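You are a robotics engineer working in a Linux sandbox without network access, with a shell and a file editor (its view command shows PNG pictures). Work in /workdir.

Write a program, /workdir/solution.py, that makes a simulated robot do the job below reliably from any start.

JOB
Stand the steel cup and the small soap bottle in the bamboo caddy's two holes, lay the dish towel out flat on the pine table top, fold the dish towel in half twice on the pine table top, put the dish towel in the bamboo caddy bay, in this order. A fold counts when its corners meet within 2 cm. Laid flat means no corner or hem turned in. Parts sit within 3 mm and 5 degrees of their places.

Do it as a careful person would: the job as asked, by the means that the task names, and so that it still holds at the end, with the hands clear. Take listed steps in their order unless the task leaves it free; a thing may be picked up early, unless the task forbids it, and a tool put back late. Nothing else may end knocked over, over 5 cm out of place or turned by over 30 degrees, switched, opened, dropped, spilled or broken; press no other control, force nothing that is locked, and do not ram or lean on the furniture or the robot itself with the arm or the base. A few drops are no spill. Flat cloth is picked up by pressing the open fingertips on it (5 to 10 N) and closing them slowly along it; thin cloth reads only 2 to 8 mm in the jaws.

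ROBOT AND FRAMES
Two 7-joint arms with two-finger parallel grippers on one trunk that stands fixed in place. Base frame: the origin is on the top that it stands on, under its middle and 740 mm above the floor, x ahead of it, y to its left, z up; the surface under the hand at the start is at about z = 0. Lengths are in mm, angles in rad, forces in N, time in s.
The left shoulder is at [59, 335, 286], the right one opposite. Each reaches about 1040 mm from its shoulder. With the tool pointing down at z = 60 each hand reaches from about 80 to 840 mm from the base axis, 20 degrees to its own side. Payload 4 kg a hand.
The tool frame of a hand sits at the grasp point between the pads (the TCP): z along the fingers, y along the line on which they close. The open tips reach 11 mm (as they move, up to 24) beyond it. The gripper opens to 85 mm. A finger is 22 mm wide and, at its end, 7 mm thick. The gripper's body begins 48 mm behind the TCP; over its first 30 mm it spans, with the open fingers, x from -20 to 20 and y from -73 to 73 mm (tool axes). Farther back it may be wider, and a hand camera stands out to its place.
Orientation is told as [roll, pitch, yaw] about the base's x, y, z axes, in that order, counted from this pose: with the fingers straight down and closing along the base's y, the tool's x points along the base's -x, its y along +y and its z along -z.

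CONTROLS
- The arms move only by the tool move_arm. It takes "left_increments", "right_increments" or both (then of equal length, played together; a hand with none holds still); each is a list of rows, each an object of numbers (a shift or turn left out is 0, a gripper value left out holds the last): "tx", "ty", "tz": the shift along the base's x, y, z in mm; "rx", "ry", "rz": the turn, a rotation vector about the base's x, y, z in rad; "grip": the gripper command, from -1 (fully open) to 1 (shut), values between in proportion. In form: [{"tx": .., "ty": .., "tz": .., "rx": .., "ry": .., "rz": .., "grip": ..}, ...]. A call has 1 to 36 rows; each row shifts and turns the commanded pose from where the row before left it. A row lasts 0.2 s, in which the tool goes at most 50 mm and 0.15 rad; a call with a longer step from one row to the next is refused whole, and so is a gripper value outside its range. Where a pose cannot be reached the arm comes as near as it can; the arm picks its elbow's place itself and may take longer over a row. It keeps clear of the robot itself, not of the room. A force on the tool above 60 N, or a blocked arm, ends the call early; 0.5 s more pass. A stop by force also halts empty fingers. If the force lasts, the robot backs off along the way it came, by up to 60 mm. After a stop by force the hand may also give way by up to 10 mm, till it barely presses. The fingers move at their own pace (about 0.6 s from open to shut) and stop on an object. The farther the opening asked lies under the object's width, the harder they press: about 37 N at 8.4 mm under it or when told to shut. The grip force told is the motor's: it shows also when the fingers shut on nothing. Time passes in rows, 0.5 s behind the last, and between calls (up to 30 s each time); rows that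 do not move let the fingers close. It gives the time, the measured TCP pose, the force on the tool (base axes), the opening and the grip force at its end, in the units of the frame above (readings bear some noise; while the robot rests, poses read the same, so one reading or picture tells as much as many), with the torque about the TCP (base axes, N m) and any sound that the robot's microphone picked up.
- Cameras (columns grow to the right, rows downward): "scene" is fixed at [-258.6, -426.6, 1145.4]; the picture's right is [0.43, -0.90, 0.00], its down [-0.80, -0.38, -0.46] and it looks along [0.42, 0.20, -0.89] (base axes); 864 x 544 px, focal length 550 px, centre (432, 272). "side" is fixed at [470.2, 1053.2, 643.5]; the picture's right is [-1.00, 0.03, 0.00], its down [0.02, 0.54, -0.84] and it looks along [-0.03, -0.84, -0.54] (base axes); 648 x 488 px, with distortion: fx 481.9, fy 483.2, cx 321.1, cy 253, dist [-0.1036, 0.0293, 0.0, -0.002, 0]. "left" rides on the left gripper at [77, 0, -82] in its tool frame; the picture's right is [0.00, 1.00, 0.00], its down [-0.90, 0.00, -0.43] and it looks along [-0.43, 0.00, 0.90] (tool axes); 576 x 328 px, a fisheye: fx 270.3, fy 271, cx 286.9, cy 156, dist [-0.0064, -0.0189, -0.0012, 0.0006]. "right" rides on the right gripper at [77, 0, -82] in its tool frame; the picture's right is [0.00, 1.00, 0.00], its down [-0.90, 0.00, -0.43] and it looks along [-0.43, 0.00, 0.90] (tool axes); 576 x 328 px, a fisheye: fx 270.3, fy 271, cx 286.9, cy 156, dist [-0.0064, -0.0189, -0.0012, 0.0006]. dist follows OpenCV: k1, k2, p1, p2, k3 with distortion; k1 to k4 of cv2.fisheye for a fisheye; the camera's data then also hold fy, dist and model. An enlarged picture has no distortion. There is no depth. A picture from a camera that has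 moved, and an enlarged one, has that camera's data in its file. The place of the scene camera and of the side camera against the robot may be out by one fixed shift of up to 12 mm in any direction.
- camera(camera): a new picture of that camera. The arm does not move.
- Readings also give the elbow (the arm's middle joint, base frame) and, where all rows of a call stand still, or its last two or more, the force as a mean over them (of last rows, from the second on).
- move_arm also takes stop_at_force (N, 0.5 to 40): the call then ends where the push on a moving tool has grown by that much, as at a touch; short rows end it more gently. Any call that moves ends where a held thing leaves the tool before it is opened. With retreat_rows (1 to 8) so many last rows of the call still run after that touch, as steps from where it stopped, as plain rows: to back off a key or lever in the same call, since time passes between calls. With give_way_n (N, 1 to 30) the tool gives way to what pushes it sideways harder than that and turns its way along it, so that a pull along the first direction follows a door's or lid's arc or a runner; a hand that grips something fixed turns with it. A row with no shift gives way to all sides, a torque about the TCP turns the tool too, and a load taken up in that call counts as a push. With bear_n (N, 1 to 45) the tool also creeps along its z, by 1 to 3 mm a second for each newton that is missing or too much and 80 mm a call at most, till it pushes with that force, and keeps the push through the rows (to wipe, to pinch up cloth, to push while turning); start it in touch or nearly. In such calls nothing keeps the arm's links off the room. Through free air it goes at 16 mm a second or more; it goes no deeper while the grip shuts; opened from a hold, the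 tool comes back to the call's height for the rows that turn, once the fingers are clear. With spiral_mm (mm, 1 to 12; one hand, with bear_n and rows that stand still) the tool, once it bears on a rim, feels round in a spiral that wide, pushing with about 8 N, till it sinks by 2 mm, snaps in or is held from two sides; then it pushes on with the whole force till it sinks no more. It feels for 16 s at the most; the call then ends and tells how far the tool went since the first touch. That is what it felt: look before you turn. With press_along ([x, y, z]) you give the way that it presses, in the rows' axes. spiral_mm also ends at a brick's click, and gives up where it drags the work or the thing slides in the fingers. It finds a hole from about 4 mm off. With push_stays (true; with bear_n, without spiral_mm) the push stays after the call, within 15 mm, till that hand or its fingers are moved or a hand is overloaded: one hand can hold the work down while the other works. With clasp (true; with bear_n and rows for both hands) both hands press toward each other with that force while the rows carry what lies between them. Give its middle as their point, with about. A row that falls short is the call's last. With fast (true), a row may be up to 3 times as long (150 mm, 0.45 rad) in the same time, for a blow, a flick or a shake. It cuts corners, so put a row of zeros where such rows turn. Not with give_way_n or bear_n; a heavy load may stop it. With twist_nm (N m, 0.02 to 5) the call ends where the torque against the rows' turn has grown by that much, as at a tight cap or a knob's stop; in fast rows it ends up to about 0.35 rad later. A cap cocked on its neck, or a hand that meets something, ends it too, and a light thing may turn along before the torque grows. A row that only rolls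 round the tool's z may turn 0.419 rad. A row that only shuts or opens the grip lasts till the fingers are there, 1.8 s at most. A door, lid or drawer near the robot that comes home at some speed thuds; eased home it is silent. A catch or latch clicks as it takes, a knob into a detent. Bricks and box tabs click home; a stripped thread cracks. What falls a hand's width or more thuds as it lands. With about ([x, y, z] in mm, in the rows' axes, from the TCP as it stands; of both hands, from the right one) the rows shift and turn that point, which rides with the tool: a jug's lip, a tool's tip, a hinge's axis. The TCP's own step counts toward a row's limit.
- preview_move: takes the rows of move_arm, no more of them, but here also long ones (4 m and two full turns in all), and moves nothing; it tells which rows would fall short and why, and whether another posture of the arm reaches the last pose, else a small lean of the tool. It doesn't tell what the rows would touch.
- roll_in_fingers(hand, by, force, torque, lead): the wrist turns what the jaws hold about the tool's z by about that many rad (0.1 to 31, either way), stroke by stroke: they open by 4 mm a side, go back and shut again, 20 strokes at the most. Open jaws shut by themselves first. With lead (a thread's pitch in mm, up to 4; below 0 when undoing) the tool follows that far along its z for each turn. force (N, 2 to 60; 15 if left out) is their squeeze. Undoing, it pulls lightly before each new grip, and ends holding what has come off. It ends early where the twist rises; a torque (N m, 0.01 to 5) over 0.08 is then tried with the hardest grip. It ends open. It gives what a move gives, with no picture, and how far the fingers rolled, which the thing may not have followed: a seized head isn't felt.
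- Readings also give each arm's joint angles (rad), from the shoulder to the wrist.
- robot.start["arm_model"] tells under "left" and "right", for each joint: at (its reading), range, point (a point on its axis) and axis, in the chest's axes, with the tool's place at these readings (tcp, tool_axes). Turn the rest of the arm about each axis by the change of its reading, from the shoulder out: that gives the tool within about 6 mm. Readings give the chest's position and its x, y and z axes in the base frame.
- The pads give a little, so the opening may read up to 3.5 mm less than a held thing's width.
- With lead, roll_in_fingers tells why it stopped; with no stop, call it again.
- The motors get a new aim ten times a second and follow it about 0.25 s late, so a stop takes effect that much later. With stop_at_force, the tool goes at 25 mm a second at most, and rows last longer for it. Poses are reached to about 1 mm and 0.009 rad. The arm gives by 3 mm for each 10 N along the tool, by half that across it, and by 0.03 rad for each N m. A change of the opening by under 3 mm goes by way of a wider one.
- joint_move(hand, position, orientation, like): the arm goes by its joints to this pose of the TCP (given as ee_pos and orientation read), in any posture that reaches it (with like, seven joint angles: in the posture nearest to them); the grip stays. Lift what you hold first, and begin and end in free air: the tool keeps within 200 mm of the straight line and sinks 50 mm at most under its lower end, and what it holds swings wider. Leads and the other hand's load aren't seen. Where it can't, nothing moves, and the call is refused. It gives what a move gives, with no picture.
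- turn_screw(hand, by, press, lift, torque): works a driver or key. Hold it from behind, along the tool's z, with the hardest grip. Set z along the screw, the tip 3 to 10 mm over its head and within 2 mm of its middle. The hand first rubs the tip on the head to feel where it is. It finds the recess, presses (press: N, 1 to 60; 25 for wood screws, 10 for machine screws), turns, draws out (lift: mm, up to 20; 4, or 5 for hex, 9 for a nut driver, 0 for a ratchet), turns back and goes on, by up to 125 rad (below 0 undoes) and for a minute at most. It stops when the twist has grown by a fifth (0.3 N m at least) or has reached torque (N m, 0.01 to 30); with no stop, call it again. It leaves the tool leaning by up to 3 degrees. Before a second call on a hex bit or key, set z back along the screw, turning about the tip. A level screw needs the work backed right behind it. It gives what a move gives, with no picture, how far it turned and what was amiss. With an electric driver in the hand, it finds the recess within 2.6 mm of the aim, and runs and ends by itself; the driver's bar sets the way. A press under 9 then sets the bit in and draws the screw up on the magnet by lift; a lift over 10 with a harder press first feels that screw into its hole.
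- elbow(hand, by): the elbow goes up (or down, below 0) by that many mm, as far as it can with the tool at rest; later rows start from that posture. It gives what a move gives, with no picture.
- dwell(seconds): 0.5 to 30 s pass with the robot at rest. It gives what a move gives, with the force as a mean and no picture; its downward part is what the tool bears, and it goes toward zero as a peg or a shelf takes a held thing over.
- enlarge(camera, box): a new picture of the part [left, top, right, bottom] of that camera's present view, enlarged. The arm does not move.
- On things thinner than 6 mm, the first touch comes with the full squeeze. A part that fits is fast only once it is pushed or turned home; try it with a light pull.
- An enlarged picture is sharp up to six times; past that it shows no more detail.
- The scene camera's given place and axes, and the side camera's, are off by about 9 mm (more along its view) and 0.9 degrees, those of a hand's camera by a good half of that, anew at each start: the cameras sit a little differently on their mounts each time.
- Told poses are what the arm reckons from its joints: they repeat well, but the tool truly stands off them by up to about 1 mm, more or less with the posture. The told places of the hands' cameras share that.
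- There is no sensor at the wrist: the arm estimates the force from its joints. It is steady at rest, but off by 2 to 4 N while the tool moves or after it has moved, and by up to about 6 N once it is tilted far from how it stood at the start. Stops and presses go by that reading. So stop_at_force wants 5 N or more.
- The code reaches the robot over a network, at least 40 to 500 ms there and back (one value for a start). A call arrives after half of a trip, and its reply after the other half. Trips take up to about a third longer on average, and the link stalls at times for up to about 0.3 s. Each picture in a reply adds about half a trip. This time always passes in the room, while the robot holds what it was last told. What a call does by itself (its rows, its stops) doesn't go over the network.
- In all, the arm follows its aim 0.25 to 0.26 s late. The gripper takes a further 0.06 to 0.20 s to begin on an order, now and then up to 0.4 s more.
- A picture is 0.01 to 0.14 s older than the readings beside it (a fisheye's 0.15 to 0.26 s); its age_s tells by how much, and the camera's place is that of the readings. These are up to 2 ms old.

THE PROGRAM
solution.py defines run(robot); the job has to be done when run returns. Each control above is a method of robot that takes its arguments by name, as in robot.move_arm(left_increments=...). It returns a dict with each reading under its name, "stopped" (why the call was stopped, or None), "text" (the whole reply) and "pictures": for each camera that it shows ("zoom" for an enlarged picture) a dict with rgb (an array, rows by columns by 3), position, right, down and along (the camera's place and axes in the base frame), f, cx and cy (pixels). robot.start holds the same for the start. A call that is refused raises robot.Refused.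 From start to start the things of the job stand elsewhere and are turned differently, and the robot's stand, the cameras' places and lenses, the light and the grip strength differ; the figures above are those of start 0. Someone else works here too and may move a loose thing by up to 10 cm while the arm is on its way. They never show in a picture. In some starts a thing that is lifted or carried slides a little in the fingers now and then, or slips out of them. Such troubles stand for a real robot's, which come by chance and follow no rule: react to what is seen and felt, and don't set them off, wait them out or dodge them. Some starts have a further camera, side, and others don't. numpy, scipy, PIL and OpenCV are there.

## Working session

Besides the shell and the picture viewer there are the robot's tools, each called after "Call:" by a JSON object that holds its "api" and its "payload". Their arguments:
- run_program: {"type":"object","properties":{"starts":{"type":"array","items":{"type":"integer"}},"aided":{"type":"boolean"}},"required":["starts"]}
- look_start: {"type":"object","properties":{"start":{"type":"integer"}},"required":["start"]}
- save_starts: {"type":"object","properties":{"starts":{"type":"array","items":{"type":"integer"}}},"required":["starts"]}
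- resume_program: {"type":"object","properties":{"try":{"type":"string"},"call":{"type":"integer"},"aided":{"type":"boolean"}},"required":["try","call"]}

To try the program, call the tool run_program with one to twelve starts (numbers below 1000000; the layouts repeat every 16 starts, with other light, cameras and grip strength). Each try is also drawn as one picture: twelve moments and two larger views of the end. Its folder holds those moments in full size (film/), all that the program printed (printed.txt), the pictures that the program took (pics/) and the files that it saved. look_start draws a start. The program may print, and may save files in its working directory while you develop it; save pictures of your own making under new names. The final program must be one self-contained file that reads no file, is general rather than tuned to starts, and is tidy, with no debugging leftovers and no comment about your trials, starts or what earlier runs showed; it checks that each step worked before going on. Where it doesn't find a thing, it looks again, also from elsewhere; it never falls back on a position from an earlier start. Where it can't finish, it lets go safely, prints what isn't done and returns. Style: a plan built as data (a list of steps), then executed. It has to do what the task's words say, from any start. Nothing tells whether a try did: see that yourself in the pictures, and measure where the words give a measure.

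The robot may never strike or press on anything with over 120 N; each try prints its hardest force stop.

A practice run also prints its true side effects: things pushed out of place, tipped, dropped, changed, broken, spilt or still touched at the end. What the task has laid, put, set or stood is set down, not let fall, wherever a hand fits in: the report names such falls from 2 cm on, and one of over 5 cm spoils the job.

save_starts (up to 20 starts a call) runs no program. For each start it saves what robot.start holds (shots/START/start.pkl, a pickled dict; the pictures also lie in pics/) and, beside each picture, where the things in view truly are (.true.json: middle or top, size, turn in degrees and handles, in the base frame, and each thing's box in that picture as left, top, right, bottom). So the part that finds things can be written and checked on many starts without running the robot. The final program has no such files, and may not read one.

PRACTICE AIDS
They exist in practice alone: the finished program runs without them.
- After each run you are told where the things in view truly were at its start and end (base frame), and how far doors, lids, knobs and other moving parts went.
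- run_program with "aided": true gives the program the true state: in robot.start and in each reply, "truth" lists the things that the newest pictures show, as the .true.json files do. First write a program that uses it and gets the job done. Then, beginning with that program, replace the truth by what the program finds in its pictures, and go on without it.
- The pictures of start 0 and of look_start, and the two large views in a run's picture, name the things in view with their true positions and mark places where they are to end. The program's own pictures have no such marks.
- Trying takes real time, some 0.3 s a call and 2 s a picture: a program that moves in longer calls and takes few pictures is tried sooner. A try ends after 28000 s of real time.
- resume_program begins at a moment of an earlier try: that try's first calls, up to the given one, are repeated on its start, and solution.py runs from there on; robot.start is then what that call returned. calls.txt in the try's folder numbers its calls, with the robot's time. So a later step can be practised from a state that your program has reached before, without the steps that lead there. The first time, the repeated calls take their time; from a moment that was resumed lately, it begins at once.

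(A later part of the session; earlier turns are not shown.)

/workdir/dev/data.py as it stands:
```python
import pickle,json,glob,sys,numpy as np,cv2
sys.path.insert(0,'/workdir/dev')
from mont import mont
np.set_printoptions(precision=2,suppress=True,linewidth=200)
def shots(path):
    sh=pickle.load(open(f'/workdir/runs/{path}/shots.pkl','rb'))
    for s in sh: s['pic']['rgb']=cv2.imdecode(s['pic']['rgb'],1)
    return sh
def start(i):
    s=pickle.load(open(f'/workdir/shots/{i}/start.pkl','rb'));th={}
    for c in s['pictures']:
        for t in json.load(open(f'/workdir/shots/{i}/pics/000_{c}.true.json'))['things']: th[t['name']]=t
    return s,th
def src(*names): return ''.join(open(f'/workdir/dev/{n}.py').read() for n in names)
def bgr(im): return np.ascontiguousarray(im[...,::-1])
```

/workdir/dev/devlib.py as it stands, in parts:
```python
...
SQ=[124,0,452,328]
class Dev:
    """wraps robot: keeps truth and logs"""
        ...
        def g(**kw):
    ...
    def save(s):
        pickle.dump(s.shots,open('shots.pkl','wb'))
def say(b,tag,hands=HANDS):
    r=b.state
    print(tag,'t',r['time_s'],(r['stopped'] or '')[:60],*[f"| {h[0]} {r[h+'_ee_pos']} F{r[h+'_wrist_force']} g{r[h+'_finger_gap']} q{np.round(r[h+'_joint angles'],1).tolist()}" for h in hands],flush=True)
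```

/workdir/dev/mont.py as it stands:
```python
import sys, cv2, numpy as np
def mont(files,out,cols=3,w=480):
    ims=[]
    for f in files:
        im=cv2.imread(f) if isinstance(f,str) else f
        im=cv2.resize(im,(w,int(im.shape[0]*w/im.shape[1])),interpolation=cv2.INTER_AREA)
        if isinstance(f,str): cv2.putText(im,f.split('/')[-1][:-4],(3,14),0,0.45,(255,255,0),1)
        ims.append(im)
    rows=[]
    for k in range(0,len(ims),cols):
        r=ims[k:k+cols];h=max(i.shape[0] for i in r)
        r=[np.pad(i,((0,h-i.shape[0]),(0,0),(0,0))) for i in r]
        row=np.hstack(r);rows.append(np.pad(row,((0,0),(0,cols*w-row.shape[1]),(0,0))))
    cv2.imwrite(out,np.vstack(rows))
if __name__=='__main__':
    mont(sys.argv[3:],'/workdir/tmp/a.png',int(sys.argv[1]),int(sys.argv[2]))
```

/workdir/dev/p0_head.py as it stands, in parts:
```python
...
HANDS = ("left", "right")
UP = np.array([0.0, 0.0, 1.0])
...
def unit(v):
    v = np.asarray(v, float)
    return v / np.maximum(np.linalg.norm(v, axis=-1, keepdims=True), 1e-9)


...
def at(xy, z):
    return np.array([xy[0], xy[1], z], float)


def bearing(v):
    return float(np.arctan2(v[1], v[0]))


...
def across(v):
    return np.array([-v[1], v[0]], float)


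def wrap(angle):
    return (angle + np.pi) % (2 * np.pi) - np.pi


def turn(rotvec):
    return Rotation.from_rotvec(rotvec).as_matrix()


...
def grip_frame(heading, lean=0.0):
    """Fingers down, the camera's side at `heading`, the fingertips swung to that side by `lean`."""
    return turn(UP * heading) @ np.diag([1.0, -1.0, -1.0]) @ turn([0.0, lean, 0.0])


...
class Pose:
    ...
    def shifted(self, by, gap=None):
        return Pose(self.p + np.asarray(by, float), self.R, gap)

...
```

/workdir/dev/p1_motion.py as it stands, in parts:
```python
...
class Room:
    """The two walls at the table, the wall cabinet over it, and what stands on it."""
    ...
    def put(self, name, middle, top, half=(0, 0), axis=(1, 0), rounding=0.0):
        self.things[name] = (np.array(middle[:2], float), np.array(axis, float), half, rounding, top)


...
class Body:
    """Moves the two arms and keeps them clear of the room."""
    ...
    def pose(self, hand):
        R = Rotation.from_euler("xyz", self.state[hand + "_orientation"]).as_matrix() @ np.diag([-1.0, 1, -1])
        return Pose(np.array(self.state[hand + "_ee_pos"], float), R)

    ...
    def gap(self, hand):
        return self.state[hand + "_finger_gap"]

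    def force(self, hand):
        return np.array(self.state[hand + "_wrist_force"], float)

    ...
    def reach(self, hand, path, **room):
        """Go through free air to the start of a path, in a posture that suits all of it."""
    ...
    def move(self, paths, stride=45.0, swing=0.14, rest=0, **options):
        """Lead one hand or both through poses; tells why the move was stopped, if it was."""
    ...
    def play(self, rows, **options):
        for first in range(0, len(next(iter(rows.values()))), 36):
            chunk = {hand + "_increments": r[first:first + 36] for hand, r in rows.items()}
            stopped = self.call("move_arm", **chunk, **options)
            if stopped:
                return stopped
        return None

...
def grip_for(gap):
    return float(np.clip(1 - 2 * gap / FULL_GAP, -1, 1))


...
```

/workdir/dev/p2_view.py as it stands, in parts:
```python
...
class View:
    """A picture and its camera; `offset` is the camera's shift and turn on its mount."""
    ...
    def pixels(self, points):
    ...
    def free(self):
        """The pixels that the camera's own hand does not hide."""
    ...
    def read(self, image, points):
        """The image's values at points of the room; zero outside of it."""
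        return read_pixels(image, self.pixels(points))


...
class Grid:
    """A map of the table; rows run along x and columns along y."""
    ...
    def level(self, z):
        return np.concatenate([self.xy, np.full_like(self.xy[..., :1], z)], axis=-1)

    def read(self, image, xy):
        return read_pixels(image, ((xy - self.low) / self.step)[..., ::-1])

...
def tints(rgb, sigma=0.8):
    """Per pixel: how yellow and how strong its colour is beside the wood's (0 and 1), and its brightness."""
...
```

View /workdir/start0/pics/000_scene.png

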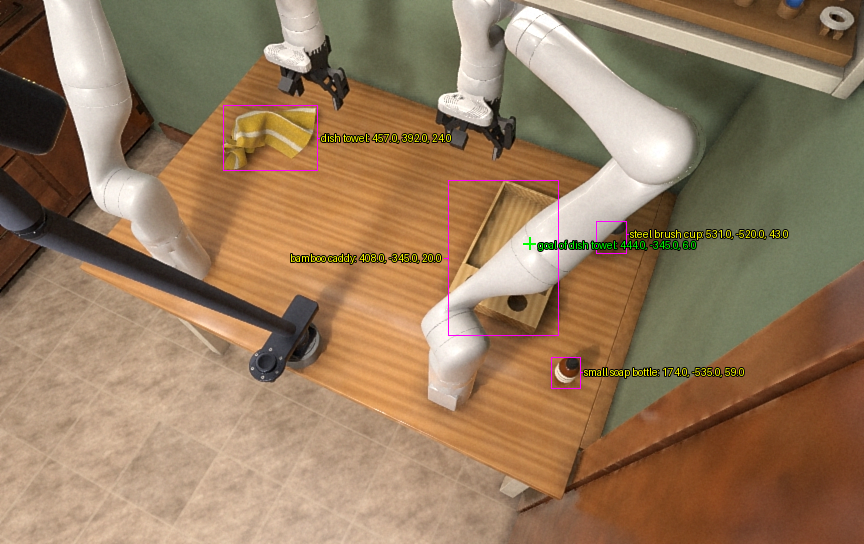

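```bash
cd /workdir; cat dev/e1.py; cat > tmp/t7.py <<'E'
import sys; sys.path.insert(0,'dev')
from data import *
ims=[]
for i in (0,1,2,4,7,9,11,12,13,14,15,18):
    sh=shots(f'004_start{i}')
    for s in sh:
        if s['tag']=='towel' and s['kind']=='enlarge': ims.append(bgr(s['pic']['rgb'])[:420])
mont(ims,'tmp/a.png',4,450)
print([ (k,v) for k,v in [t for t in sh[0]['truth'] if t['name']=='dish towel'][0].items()])
E
python3 tmp/t7.py
```

```text
def run(robot):
    b=B(robot)
    print(type(robot.start['truth']), robot.start['truth'])
    t0=time.time()
    r=b.go(left=([430,370,250],ori(0,0.3,0)))
    print(r['text']); print(r.keys(), r['pictures'].keys(), time.time()-t0)
    r=robot.camera(camera='left'); print(r['text']); print(r.keys(), time.time()-t0)
    r=robot.enlarge(camera='left',box=[150,20,430,300]); print(r['text']); print({k:(v if k!='rgb' else v.shape) for k,v in r['pictures']['zoom'].items()}, time.time()-t0)
    r=robot.enlarge(camera='left',box=[0,0,576,328]); print({k:(v if k!='rgb' else v.shape) for k,v in r['pictures']['zoom'].items()}, time.time()-t0)
    r=robot.enlarge(camera='left',box=[250,120,330,180]); print({k:(v if k!='rgb' else v.shape) for k,v in r['pictures']['zoom'].items()}, time.time()-t0)
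    r=robot.preview_move(left_increments=[{'tx':100},{'tx':600}]); print(r)
    c=np.array(b.truth('dish towel')['own_corners'][3])
    p=c+[12,18,0]
    b.go(left=([p[0],p[1],70],ori(0,0,0),gv(40)));b.say('over',['left'])
    b.go(left=([p[0],p[1],5],None),step=5,stop_at_force=6);b.say('touch',['left']); print(time.time()-t0)
    robot.camera(camera='left')
    b.rows(left_increments=[{'grip':g} for g in np.linspace(gv(36),1,8)]+[{'grip':1}]*2,bear_n=7);b.say('pinch',['left']); print(time.time()-t0)
    robot.camera(camera='left')
    b.go(left=([p[0]-60,p[1]-100,320],None));b.say('lift',['left']); print(time.time()-t0)
    robot.camera(camera='side');print(b.truth('dish towel'))
    b.go(left=([250,100,320],None));b.say('lift',['left']); print(time.time()-t0)
    robot.camera(camera='side');print(b.truth('dish towel'))
[('name', 'dish towel'), ('centre', [489.0, 345.0, 28.0]), ('corners', [[524.0, 424.0, 1.0], [371.0, 369.0, 2.0], [500.0, 234.0, 1.0], [609.0, 317.0, 2.0]]), ('top_z', 83.0), ('own_corners', [[371.0, 369.0, 2.0], [468.0, 346.0, 1.0], [609.0, 317.0, 2.0], [500.0, 234.0, 1.0]]), ('lies_open', 0.2)]
```

View /workdir/tmp/a.png

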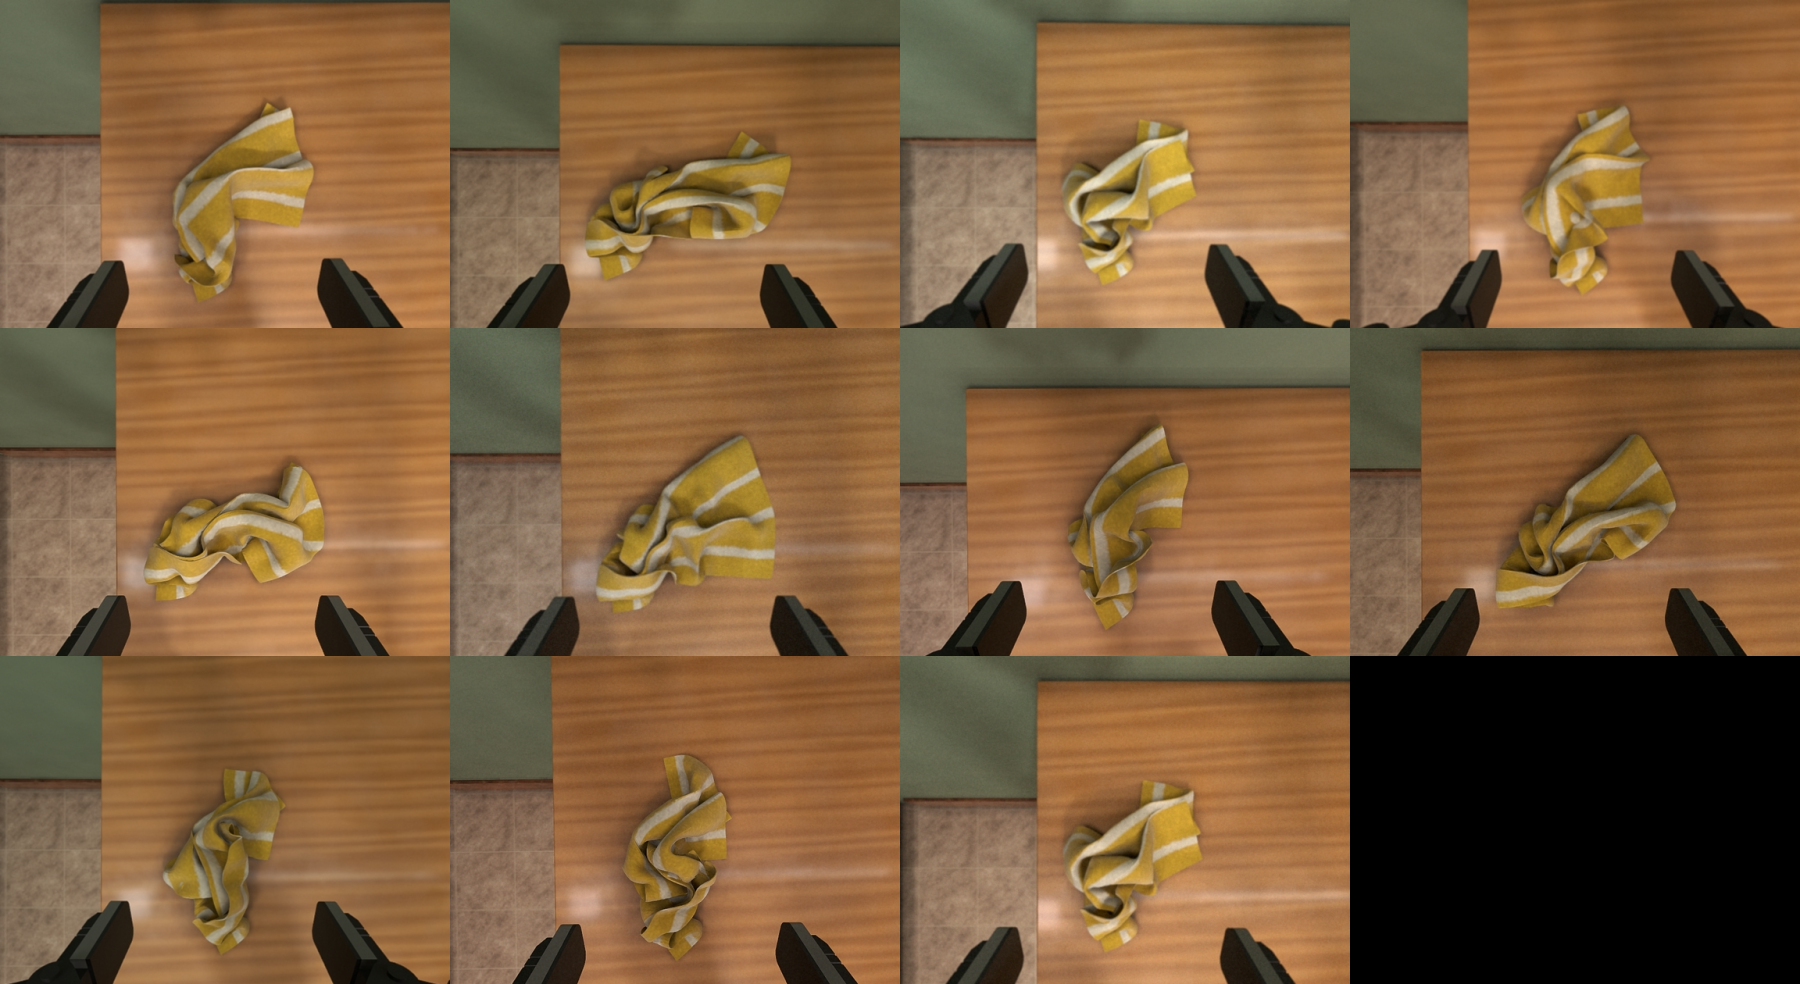

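```bash
cd /workdir; cat > tmp/t8.py <<'E'
import sys; sys.path.insert(0,'dev')
from data import *
for i in range(16):
    s,th=start(i); T=np.array(th['pine table top']['top']); w=th.get('dish towel')
    c=np.array(w['own_corners'])
    print(i,T[:2],c.astype(int).tolist(),'R reach to 3:',round(np.linalg.norm(c[3,:2]-[59,-335])),'to 0:',round(np.linalg.norm(c[0,:2]-[59,-335])), th['bamboo caddy'].get('turn'), {k:v for k,v in th['bamboo caddy'].items() if k not in ('name','box')} if i==0 else '')
E
python3 tmp/t8.py; cat runs/002_start0/printed.txt | cut -c1-600 | tail -12
```

```text
0 [348. -25.] [[326, 427, 3], [436, 393, 2], [599, 332, 15], [430, 287, 1]] R reach to 3: 724 to 0: 807 None {'centre': [408.0, -345.0, 20.0], 'size': [206.0, 336.0, 40.0], 'yaw': -90.0, 'tilt': 0, 'foot_top_z': [0.0, 40.0]}
1 [ 348. -125.] [[417, 399, 6], [515, 321, 1], [626, 209, 2], [508, 268, 6]] R reach to 3: 752 to 0: 817 None 
2 [ 348. -125.] [[371, 369, 2], [468, 346, 1], [609, 317, 2], [500, 234, 1]] R reach to 3: 720 to 0: 770 None 
3 [348. -25.] [[301, 362, 6], [411, 359, 1], [559, 358, 4], [456, 241, 1]] R reach to 3: 700 to 0: 738 None 
4 [298.  75.] [[234, 499, 4], [341, 495, 1], [491, 505, 13], [338, 408, 1]] R reach to 3: 794 to 0: 852 None 
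5 [ 348. -125.] [[368, 355, 2], [486, 304, 1], [605, 238, 3], [468, 216, 1]] R reach to 3: 686 to 0: 756 None 
6 [348. -25.] [[299, 347, 6], [418, 357, 1], [559, 350, 2], [409, 278, 1]] R reach to 3: 706 to 0: 723 None 
7 [248. -25.] [[250, 429, 4], [339, 354, 1], [435, 242, 2], [289, 250, 1]] R reach to 3: 629 to 0: 788 None 
8 [348. -25.] [[319, 374, 3], [437, 335, 2], [588, 300, 2], [407, 240, 2]] R reach to 3: 672 to 0: 755 None 
9 [ 298. -175.] [[267, 357, 4], [348, 280, 1], [461, 167, 1], [325, 212, 1]] R reach to 3: 608 to 0: 723 None 
10 [348. -25.] [[367, 424, 4], [493, 410, 2], [641, 384, 4], [450, 324, 2]] R reach to 3: 766 to 0: 819 None 
11 [ 298. -175.] [[271, 342, 3], [371, 271, 2], [511, 176, 1], [317, 121, 1]] R reach to 3: 524 to 0: 709 None 
12 [348.  75.] [[407, 469, 5], [528, 453, 1], [681, 418, 2], [549, 363, 1]] R reach to 3: 853 to 0: 876 None 
13 [ 298. -175.] [[332, 275, 1], [429, 205, 1], [572, 125, 1], [436, 136, 1]] R reach to 3: 603 to 0: 668 None 
14 [348.  25.] [[283, 442, 3], [406, 467, 1], [548, 437, 4], [418, 376, 4]] R reach to 3: 796 to 0: 809 None 
15 [348. -25.] [[281, 395, 4], [380, 393, 1], [564, 409, 1], [423, 323, 1]] R reach to 3: 752 to 0: 763 None 
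{'stopped': None, 'text': 'left hand would fall short: row 2 (row 2: joint 6, 7 at its end (1 is at the shoulder); short by 488.0 mm and 0.0 rad; no clear posture reaches the last pose from here)', 'left hand would fall short': 'row 2 (row 2: joint 6, 7 at its end (1 is at the shoulder); short by 488.0 mm and 0.0 rad; no clear posture reaches the last pose from here)', 'truth': [{'name': 'steel brush cup', 'centre': [531.0, -520.0, 43.0], 'size': [55.0, 55.0, 85.0], 'yaw': -88.0, 'tilt': 0, 'foot_top_z': [0.0, 85.0]}, {'name': 'small soap bottle', 'centre': [174.0, -535.0, 59.0], 'size': [42.0
over t 9.2 stop None | left [441.8, 306.7, 69.2] [-0.002, 0.004, 0.002] F[2.0, -0.7, 0.6] gap 39.7 ff 0.0 el [287.1, 413.9, 629.9]
touch t 12.3 stop stopped in row 11 (left hand): the force on the tool changed by as much as was asked; the commanded pose now lies on the row's line, as far along as the tool got | left [442.7, 306.0, 24.2] [-0.002, 0.004, 0.0] F[-0.1, -0.9, 1.0] gap 39.7 ff 0.6 el [322.1, 405.9, 606.2]
24.701179027557373
pinch t 17.1 stop None | left [443.1, 305.6, 26.1] [0.003, -0.002, 0.004] F[0.1, -1.9, 5.7] gap 1.7 ff 37.0 el [320.9, 405.0, 606.9]
45.39137029647827
lift t 20.4 stop None | left [381.2, 205.0, 316.5] [0.002, 0.0, 0.004] F[-0.2, -1.4, -2.3] gap 1.7 ff 37.1 el [118.9, 360.2, 702.0]
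61.913798093795776
{'name': 'dish towel', 'centre': [412.0, 266.0, 95.0], 'corners': [[447.0, 414.0, 12.0], [291.0, 335.0, 1.0], [365.0, 153.0, 57.0], [494.0, 267.0, 29.0]], 'top_z': 300.0, 'own_corners': [[291.0, 335.0, 1.0], [446.0, 384.0, 1.0], [399.0, 154.0, 56.0], [377.0, 189.0, 281.0]], 'lies_open': 0.28}
lift t 23.6 stop None | left [249.2, 99.6, 319.6] [0.003, -0.002, 0.004] F[0.7, 0.0, -2.0] gap 1.7 ff 36.6 el [61.1, 339.1, 706.9]
75.89012956619263
{'name': 'dish towel', 'centre': [301.0, 163.0, 97.0], 'corners': [[422.0, 283.0, 13.0], [206.0, 279.0, 1.0], [230.0, 54.0, 57.0], [383.0, 146.0, 29.0]], 'top_z': 303.0, 'own_corners': [[206.0, 279.0, 1.0], [414.0, 263.0, 1.0], [278.0, 53.0, 58.0], [247.0, 85.0, 283.0]], 'lies_open': 0.32}
```

```bash
cd /workdir; cat > dev/e4.py <<'E'
def run(robot):
    d=Dev(robot); b=Body(d); T=np.array(d.th['pine table top']['top']); b.room=Room(T[0]+390,T[1]-610)
    C=np.array(d.th['bamboo caddy']['centre']); b.room.put('caddy',C,40,(168,103))
    def W(): return d.th['dish towel']
    def show(tag):
        w=W(); c=np.array(w['own_corners']); print(tag,'t',d.t,c.astype(int).tolist(),'open',w['lies_open'],'top',w['top_z'],'sides',np.linalg.norm(c-np.roll(c,-1,0),axis=1).round().tolist(),flush=True)
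    def look(h,xy,z,heading,tag):
        R=grip_frame(heading,0.44); p=at(xy,z)-R@[77,0,-82]
        b.reach(h,[Pose(p,R,85)]); d.tag=tag
        return View(d.enlarge(camera=h,box=SQ)['pictures']['zoom'],gap=85)
    def snap(tag,p):
        d.tag=tag; v=View(d.start['pictures']['scene']); u=v.pixels(np.array(p,float)); r=110
        u=np.clip(u,[r,r],[864-r,544-r]); d.enlarge(camera='scene',box=[int(u[0]-r),int(u[1]-r),int(u[0]+r),int(u[1]+r)]); show(tag)
    try:
        v=look('left',W()['centre'][:2],370,0,'heap'); show('heap')
        y,s,br=tints(v.rgb); m=(((y>0.3)&(s>0.6))|((s<0.45)&(y<0.15)&(br>0.6))).astype(np.float32)*v.free()
        own=np.array(W()['own_corners']); g={}
        for h,k in(('right',3),('left',0)):
            G=Grid(own[k,:2]-45,own[k,:2]+46,2.); w=v.read(m,G.level(3))*(np.linalg.norm(G.xy-own[k,:2],axis=-1)<45)
            inn=unit((G.xy*w[...,None]).sum((0,1))/w.sum()-own[k,:2]); p=own[k,:2]+18*inn
            hd=bearing(across(inn)); hd=wrap(hd+np.pi) if abs(wrap(hd-(0.5 if h=='left' else -0.3)))>np.pi/2 else hd
            R=grip_frame(hd); print(h,'in',inn.round(2),'hd',round(hd,2)); g[h]=(p,R,inn)
        b.move({'left':[b.pose('left').shifted([-60,80,0])]})
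        for h in('right','left'):
            p,R,inn=g[h]; b.reach(h,[Pose(at(p,100),R,40),Pose(at(p,25),R)],gap=40,alone=True)
            b.move({h:[Pose(at(p,42),R,40)]}); b.move({h:[Pose(at(p,10),R)]},stride=5,stop_at_force=6)
            b.play({h:[{'grip':grip_for(x)} for x in np.linspace(36,0,8)]+[{'grip':1}]*2},bear_n=7); say(b,'pinch',[h])
            b.move({h:[b.pose(h).shifted([0,-30 if h=='right' else 0,50])]})
        snap('pinched',W()['centre'])
        Y=T[1]+100; X=420
        # hold frames: inward diagonal points to +x and to the middle
        Rs={h:turn(UP*wrap(bearing([1,1 if h=='right' else -1])-bearing(g[h][2])))@g[h][1] for h in HANDS}
        print({h:round(bearing(Rs[h][:,0]),2) for h in HANDS})
        def both(x,z,half,gap=None): return {h:[Pose(np.array([x,Y+(half if h=='left' else -half),z]),g[h][1],gap)] for h in HANDS}
        b.move(both(X,330,130),stride=30); say(b,'up'); snap('up',[X,Y,200])
        for half in (150,160,165,170,175):
            b.move(both(X,330,half),stride=10,rest=3); f=[b.force(h).tolist() for h in HANDS]; print(half,f,[b.gap(h) for h in HANDS])
            if f[1][1]-f[0][1]>12: break
        half-=8
        snap('taut',[X,Y,200])
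        b.move(both(520,330,half),stride=25,rest=2); snap('far',[X,Y,200])
        b.move(both(500,270,half),stride=25); b.move(both(270,45,half),stride=20); snap('low',[X,Y,0])
        b.move(both(230,30,half),stride=15); snap('low2',[X,Y,0])
        b.play({h:[{'grip':grip_for(x)} for x in (10,20,30,40)] for h in HANDS}); b.move(both(230,130,half),stride=25)
        b.move({'right':[b.pose('right').shifted([0,-150,100])]})
        look('left',(X-80,Y),420,0,'laid'); show('laid')
    except Trouble as e: print('TROUBLE',e)
    finally: d.save()
E
cat dev/p0_head.py dev/p1_motion.py dev/p2_view.py dev/devlib.py dev/e4.py > solution.py; python3 -c "import solution"
```

```text
(no output)
```

Call:
{"api": "run_program", "payload": {"starts": [13,9,7,11,5,8], "aided": true}}

```text
start 13: the program ran to its end; ended at 54 s after 20 calls; force stops 0; side effects: dish towel is still touched; picture: runs/005_start13/film.png
truly, at the start (base frame, mm): steel brush cup middle [180.0, -670.0, 43.0], turned 61.0 degrees; small soap bottle middle [11.0, -613.0, 59.0], turned 10.0 degrees; dish towel middle [433.0, 198.0, 19.0], its own corners [[332.0, 275.0, 1.0], [429.0, 205.0, 1.0], [572.0, 125.0, 1.0], [436.0, 136.0, 1.0]], 25% lying open; pine table top top [298.0, -175.0, 0.0], turned -90.0 degrees; bamboo caddy bay top [394.0, -495.0, 6.0], turned -90.0 degrees; bamboo caddy middle [358.0, -495.0, 20.0], turned -90.0 degrees
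truly, at the end (base frame, mm): steel brush cup middle [180.0, -670.0, 43.0], turned 61.0 degrees; small soap bottle middle [11.0, -613.0, 59.0], turned 10.0 degrees; dish towel middle [421.0, -49.0, 186.0], its own corners [[415.0, 139.0, 203.0], [393.0, 78.0, 24.0], [414.0, -130.0, 67.0], [408.0, -182.0, 192.0]], 14% lying open; pine table top top [298.0, -175.0, 0.0], turned -90.0 degrees; bamboo caddy bay top [394.0, -495.0, 6.0], turned -90.0 degrees
heap t 12.0 [[332, 275, 1], [429, 205, 1], [572, 125, 1], [436, 136, 1]] open 0.25 top 59.0 sides [120.0, 164.0, 136.0, 174.0]
right in [ 0.95 -0.31] hd 1.26
left in [ 0.99 -0.15] hd 1.42
pinch t 31.0  | r [453.5, 131.9, 26.8] F[-0.8, 1.5, 6.0] g9.1 q[0.9, 1.0, 0.0, 1.2, -0.0, 1.0, 0.4]
pinch t 49.0  | l [350.5, 271.7, 29.8] F[1.0, -1.3, 7.0] g7.9 q[0.7, 0.6, 0.7, 2.4, -1.0, 0.5, -0.6]
pinched t 50.6 [[333, 300, 1], [421, 209, 1], [564, 89, 1], [443, 75, 1]] open 0.26 top 87.0 sides [127.0, 187.0, 122.0, 250.0]
{'left': 0.79, 'right': 2.36}
TROUBLE stopped in row 13 (right hand): the arm was blocked (forearm on something outside); the commanded pose is now the measured one

start 9: the program ran to its end; ended at 39 s after 14 calls; force stops 0; side effects: dish towel is still touched; picture: runs/005_start9/film.png
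truly, at the start (base frame, mm): steel brush cup middle [116.0, -709.0, 43.0], turned 132.0 degrees; small soap bottle middle [87.0, -630.0, 59.0], turned -88.0 degrees; dish towel middle [354.0, 263.0, 22.0], its own corners [[267.0, 357.0, 4.0], [348.0, 280.0, 1.0], [461.0, 167.0, 1.0], [325.0, 212.0, 1.0]], 22% lying open; pine table top top [298.0, -175.0, 0.0], turned -90.0 degrees; bamboo caddy bay top [394.0, -495.0, 6.0], turned -90.0 degrees; bamboo caddy middle [358.0, -495.0, 20.0], turned -90.0 degrees
truly, at the end (base frame, mm): steel brush cup middle [116.0, -709.0, 43.0], turned 132.0 degrees; small soap bottle middle [87.0, -630.0, 59.0], turned -88.0 degrees; dish towel middle [351.0, 252.0, 26.0], its own corners [[267.0, 357.0, 4.0], [347.0, 280.0, 2.0], [462.0, 164.0, 5.0], [302.0, 186.0, 18.0]], 25% lying open; pine table top top [298.0, -175.0, 0.0], turned -90.0 degrees; bamboo caddy bay top [394.0, -495.0, 6.0], turned -90.0 degrees
heap t 11.9 [[267, 357, 4], [348, 280, 1], [461, 167, 1], [325, 212, 1]] open 0.22 top 69.0 sides [112.0, 160.0, 143.0, 156.0]
right in [ 0.56 -0.83] hd 0.59
left in [ 0.97 -0.24] hd 1.33
pinch t 37.2  | r [337.3, 197.7, 28.5] F[0.5, -0.9, 7.5] g2.4 q[1.1, 1.0, -0.0, 1.3, 0.0, 0.9, -0.5]
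TROUBLE the left hand has no room at [284. 353. 100.]

start 7: the program ran to its end; ended at 44 s after 23 calls; force stops 0; side effects: dish towel is still touched; picture: runs/005_start7/film.png
truly, at the start (base frame, mm): steel brush cup middle [27.0, -491.0, 43.0], turned 131.0 degrees; small soap bottle middle [339.0, -553.0, 59.0], turned -56.0 degrees; dish towel middle [340.0, 351.0, 18.0], its own corners [[250.0, 429.0, 4.0], [339.0, 354.0, 1.0], [435.0, 242.0, 2.0], [289.0, 250.0, 1.0]], 22% lying open; pine table top top [248.0, -25.0, 0.0], turned -90.0 degrees; bamboo caddy bay top [344.0, -345.0, 6.0], turned -90.0 degrees; bamboo caddy middle [308.0, -345.0, 20.0], turned -90.0 degrees
truly, at the end (base frame, mm): steel brush cup middle [27.0, -491.0, 43.0], turned 131.0 degrees; small soap bottle middle [339.0, -553.0, 59.0], turned -56.0 degrees; dish towel middle [338.0, 348.0, 20.0], its own corners [[250.0, 429.0, 4.0], [339.0, 354.0, 1.0], [435.0, 241.0, 2.0], [304.0, 229.0, 45.0]], 25% lying open; pine table top top [248.0, -25.0, 0.0], turned -90.0 degrees; bamboo caddy bay top [344.0, -345.0, 6.0], turned -90.0 degrees
heap t 16.8 [[250, 429, 4], [339, 354, 1], [435, 242, 2], [289, 250, 1]] open 0.22 top 62.0 sides [116.0, 148.0, 146.0, 183.0]
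right in [0.84 0.54] hd -1.0
left in [ 0.95 -0.3 ] hd 1.26
pinch t 42.6  | r [305.3, 261.9, 25.3] F[0.5, 0.4, 8.2] g1.9 q[1.2, 1.1, 0.0, 1.0, -0.0, 1.0, -2.2]
TROUBLE the left hand has no room at [267. 424. 100.]

start 11: the program ran to its end; ended at 34 s after 16 calls; force stops 0; side effects: dish towel is still touched; picture: runs/005_start11/film.png
truly, at the start (base frame, mm): steel brush cup middle [53.0, -721.0, 43.0], turned 136.0 degrees; small soap bottle middle [68.0, -603.0, 59.0], turned -151.0 degrees; dish towel middle [374.0, 259.0, 18.0], its own corners [[271.0, 342.0, 3.0], [371.0, 271.0, 2.0], [511.0, 176.0, 1.0], [317.0, 121.0, 1.0]], 29% lying open; pine table top top [298.0, -175.0, 0.0], turned -90.0 degrees; bamboo caddy bay top [394.0, -495.0, 6.0], turned -90.0 degrees; bamboo caddy middle [358.0, -495.0, 20.0], turned -90.0 degrees
truly, at the end (base frame, mm): steel brush cup middle [53.0, -721.0, 43.0], turned 136.0 degrees; small soap bottle middle [68.0, -603.0, 59.0], turned -151.0 degrees; dish towel middle [368.0, 250.0, 19.0], its own corners [[270.0, 342.0, 3.0], [371.0, 271.0, 2.0], [508.0, 161.0, 1.0], [331.0, 103.0, 46.0]], 34% lying open; pine table top top [298.0, -175.0, 0.0], turned -90.0 degrees; bamboo caddy bay top [394.0, -495.0, 6.0], turned -90.0 degrees
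heap t 11.3 [[271, 342, 3], [371, 271, 2], [511, 176, 1], [317, 121, 1]] open 0.29 top 62.0 sides [123.0, 169.0, 202.0, 226.0]
right in [0.73 0.69] hd -0.81
left in [ 0.98 -0.21] hd 1.36
pinch t 33.2  | r [332.4, 135.9, 25.4] F[0.2, 1.9, 8.1] g1.9 q[1.1, 0.9, 0.1, 1.5, -0.1, 0.8, -1.8]
TROUBLE the left hand has no room at [289. 338. 100.]

start 5: the program ran to its end; ended at 65 s after 22 calls; force stops 0; side effects: dish towel is still touched; picture: runs/005_start5/film.png
truly, at the start (base frame, mm): steel brush cup middle [511.0, -624.0, 43.0], turned -83.0 degrees; small soap bottle middle [326.0, -639.0, 59.0], turned 171.0 degrees; dish towel middle [491.0, 305.0, 20.0], its own corners [[368.0, 355.0, 2.0], [486.0, 304.0, 1.0], [605.0, 238.0, 3.0], [468.0, 216.0, 1.0]], 22% lying open; pine table top top [348.0, -125.0, 0.0], turned -90.0 degrees; bamboo caddy bay top [444.0, -445.0, 6.0], turned -90.0 degrees; bamboo caddy middle [408.0, -445.0, 20.0], turned -90.0 degrees
truly, at the end (base frame, mm): steel brush cup middle [511.0, -624.0, 43.0], turned -83.0 degrees; small soap bottle middle [326.0, -639.0, 59.0], turned 171.0 degrees; dish towel middle [432.0, -68.0, 81.0], its own corners [[357.0, -21.0, 19.0], [443.0, 105.0, 1.0], [408.0, -215.0, 42.0], [427.0, -135.0, 289.0]], 31% lying open; pine table top top [348.0, -125.0, 0.0], turned -90.0 degrees; bamboo caddy bay top [444.0, -445.0, 6.0], turned -90.0 degrees; bamboo caddy middle [408.0, -445.0, 20.0], turned -90.0 degrees
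heap t 8.8 [[368, 355, 2], [486, 304, 1], [605, 238, 3], [468, 216, 1]] open 0.22 top 67.0 sides [129.0, 136.0, 139.0, 171.0]
right in [0.63 0.78] hd -0.68
left in [ 0.99 -0.17] hd 1.4
pinch t 32.8  | r [480.3, 231.5, 25.7] F[0.6, 0.9, 6.1] g1.9 q[1.0, 1.2, 0.1, 0.6, -0.1, 1.3, -1.6]
pinch t 59.1  | l [386.8, 351.9, 25.7] F[-0.2, -0.8, 8.3] g0.0 q[-0.5, 0.7, -0.6, 2.2, 0.9, 0.5, -2.2]
pinched t 60.1 [[367, 348, 3], [479, 308, 1], [605, 238, 2], [482, 197, 45]] open 0.26 top 60.0 sides [119.0, 144.0, 137.0, 194.0]
{'left': 0.79, 'right': -0.79}
TROUBLE stopped in row 15 (left hand): the arm was blocked (forearm on something outside); the commanded pose is now the measured one

start 8: the program ran to its end; ended at 53 s after 20 calls; force stops 0; side effects: dish towel is still touched; picture: runs/005_start8/film.png
truly, at the start (base frame, mm): steel brush cup middle [456.0, -514.0, 43.0], turned 96.0 degrees; small soap bottle middle [241.0, -541.0, 59.0], turned -60.0 degrees; dish towel middle [453.0, 336.0, 19.0], its own corners [[319.0, 374.0, 3.0], [437.0, 335.0, 2.0], [588.0, 300.0, 2.0], [407.0, 240.0, 2.0]], 26% lying open; pine table top top [348.0, -25.0, 0.0], turned -90.0 degrees; bamboo caddy bay top [444.0, -345.0, 6.0], turned -90.0 degrees; bamboo caddy middle [408.0, -345.0, 20.0], turned -90.0 degrees
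truly, at the end (base frame, mm): steel brush cup middle [456.0, -514.0, 43.0], turned 96.0 degrees; small soap bottle middle [241.0, -541.0, 59.0], turned -60.0 degrees; dish towel middle [433.0, 134.0, 196.0], its own corners [[420.0, 295.0, 245.0], [426.0, 264.0, 87.0], [444.0, -35.0, 37.0], [418.0, -42.0, 293.0]], 16% lying open; pine table top top [348.0, -25.0, 0.0], turned -90.0 degrees; bamboo caddy bay top [444.0, -345.0, 6.0], turned -90.0 degrees; bamboo caddy middle [408.0, -345.0, 20.0], turned -90.0 degrees
heap t 9.6 [[319, 374, 3], [437, 335, 2], [588, 300, 2], [407, 240, 2]] open 0.26 top 66.0 sides [124.0, 155.0, 191.0, 160.0]
right in [0.85 0.52] hd -1.02
left in [ 0.92 -0.39] hd 1.17
pinch t 27.0  | r [424.0, 251.0, 25.9] F[1.6, 0.4, 7.4] g2.0 q[1.0, 1.2, -0.0, 0.8, 0.0, 1.2, -2.0]
pinch t 48.0  | l [335.8, 366.5, 27.1] F[0.9, -2.0, 6.9] g3.7 q[-0.5, 0.6, -0.5, 2.4, 1.0, 0.3, -2.0]
pinched t 49.2 [[331, 446, 13], [414, 351, 2], [588, 300, 3], [421, 220, 47]] open 0.3 top 77.0 sides [127.0, 181.0, 190.0, 246.0]
{'left': 0.79, 'right': -0.79}
TROUBLE stopped in row 13 (left hand): the arm was blocked (forearm on something outside); the commanded pose is now the measured one
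```

```bash
cd /workdir; cat > tmp/show.py <<'E'
import sys; sys.path.insert(0,'/workdir/dev')
from data import *
# usage: show.py cols width tags(comma or *) runs...
cols,w,tags=int(sys.argv[1]),int(sys.argv[2]),sys.argv[3].split(',')
ims=[]
for r in sys.argv[4:]:
    for k,s in enumerate(shots(r)):
        if tags==['all'] or s['tag'] in tags or str(k) in tags:
            im=bgr(s['pic']['rgb']).copy(); cv2.putText(im,f"{r} {k} {s['tag']}",(5,22),0,0.7,(255,255,0),2); ims.append(im)
mont(ims,'/workdir/tmp/a.png',cols,w); print(len(ims))
E
python3 tmp/show.py 3 500 pinched 005_start13 005_start5 005_start8; cp tmp/a.png tmp/b.png; ls runs/005_start8/film; sed -n 1,30p runs/005_start8/calls.txt | cut -c1-200
```

```text
3
00_0s.png
01_9s.png
02_9s.png
03_14s.png
04_20s.png
05_27s.png
06_27s.png
07_36s.png
08_48s.png
09_53s.png
10_53s.png
11_53s.png
1 8.6 s joint_move
2 9.6 s move_arm
3 9.9 s enlarge
4 11.5 s move_arm
5 14.1 s joint_move
6 16.5 s joint_move
7 18.9 s joint_move
8 20.4 s move_arm
9 21.6 s move_arm
10 23.6 s move_arm
11 27.0 s move_arm
12 28.2 s move_arm
13 35.7 s joint_move
14 37.2 s move_arm
15 38.4 s move_arm
16 40.4 s move_arm
17 48.0 s move_arm
18 49.2 s move_arm
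19 49.5 s enlarge
20 53.3 s move_arm
```

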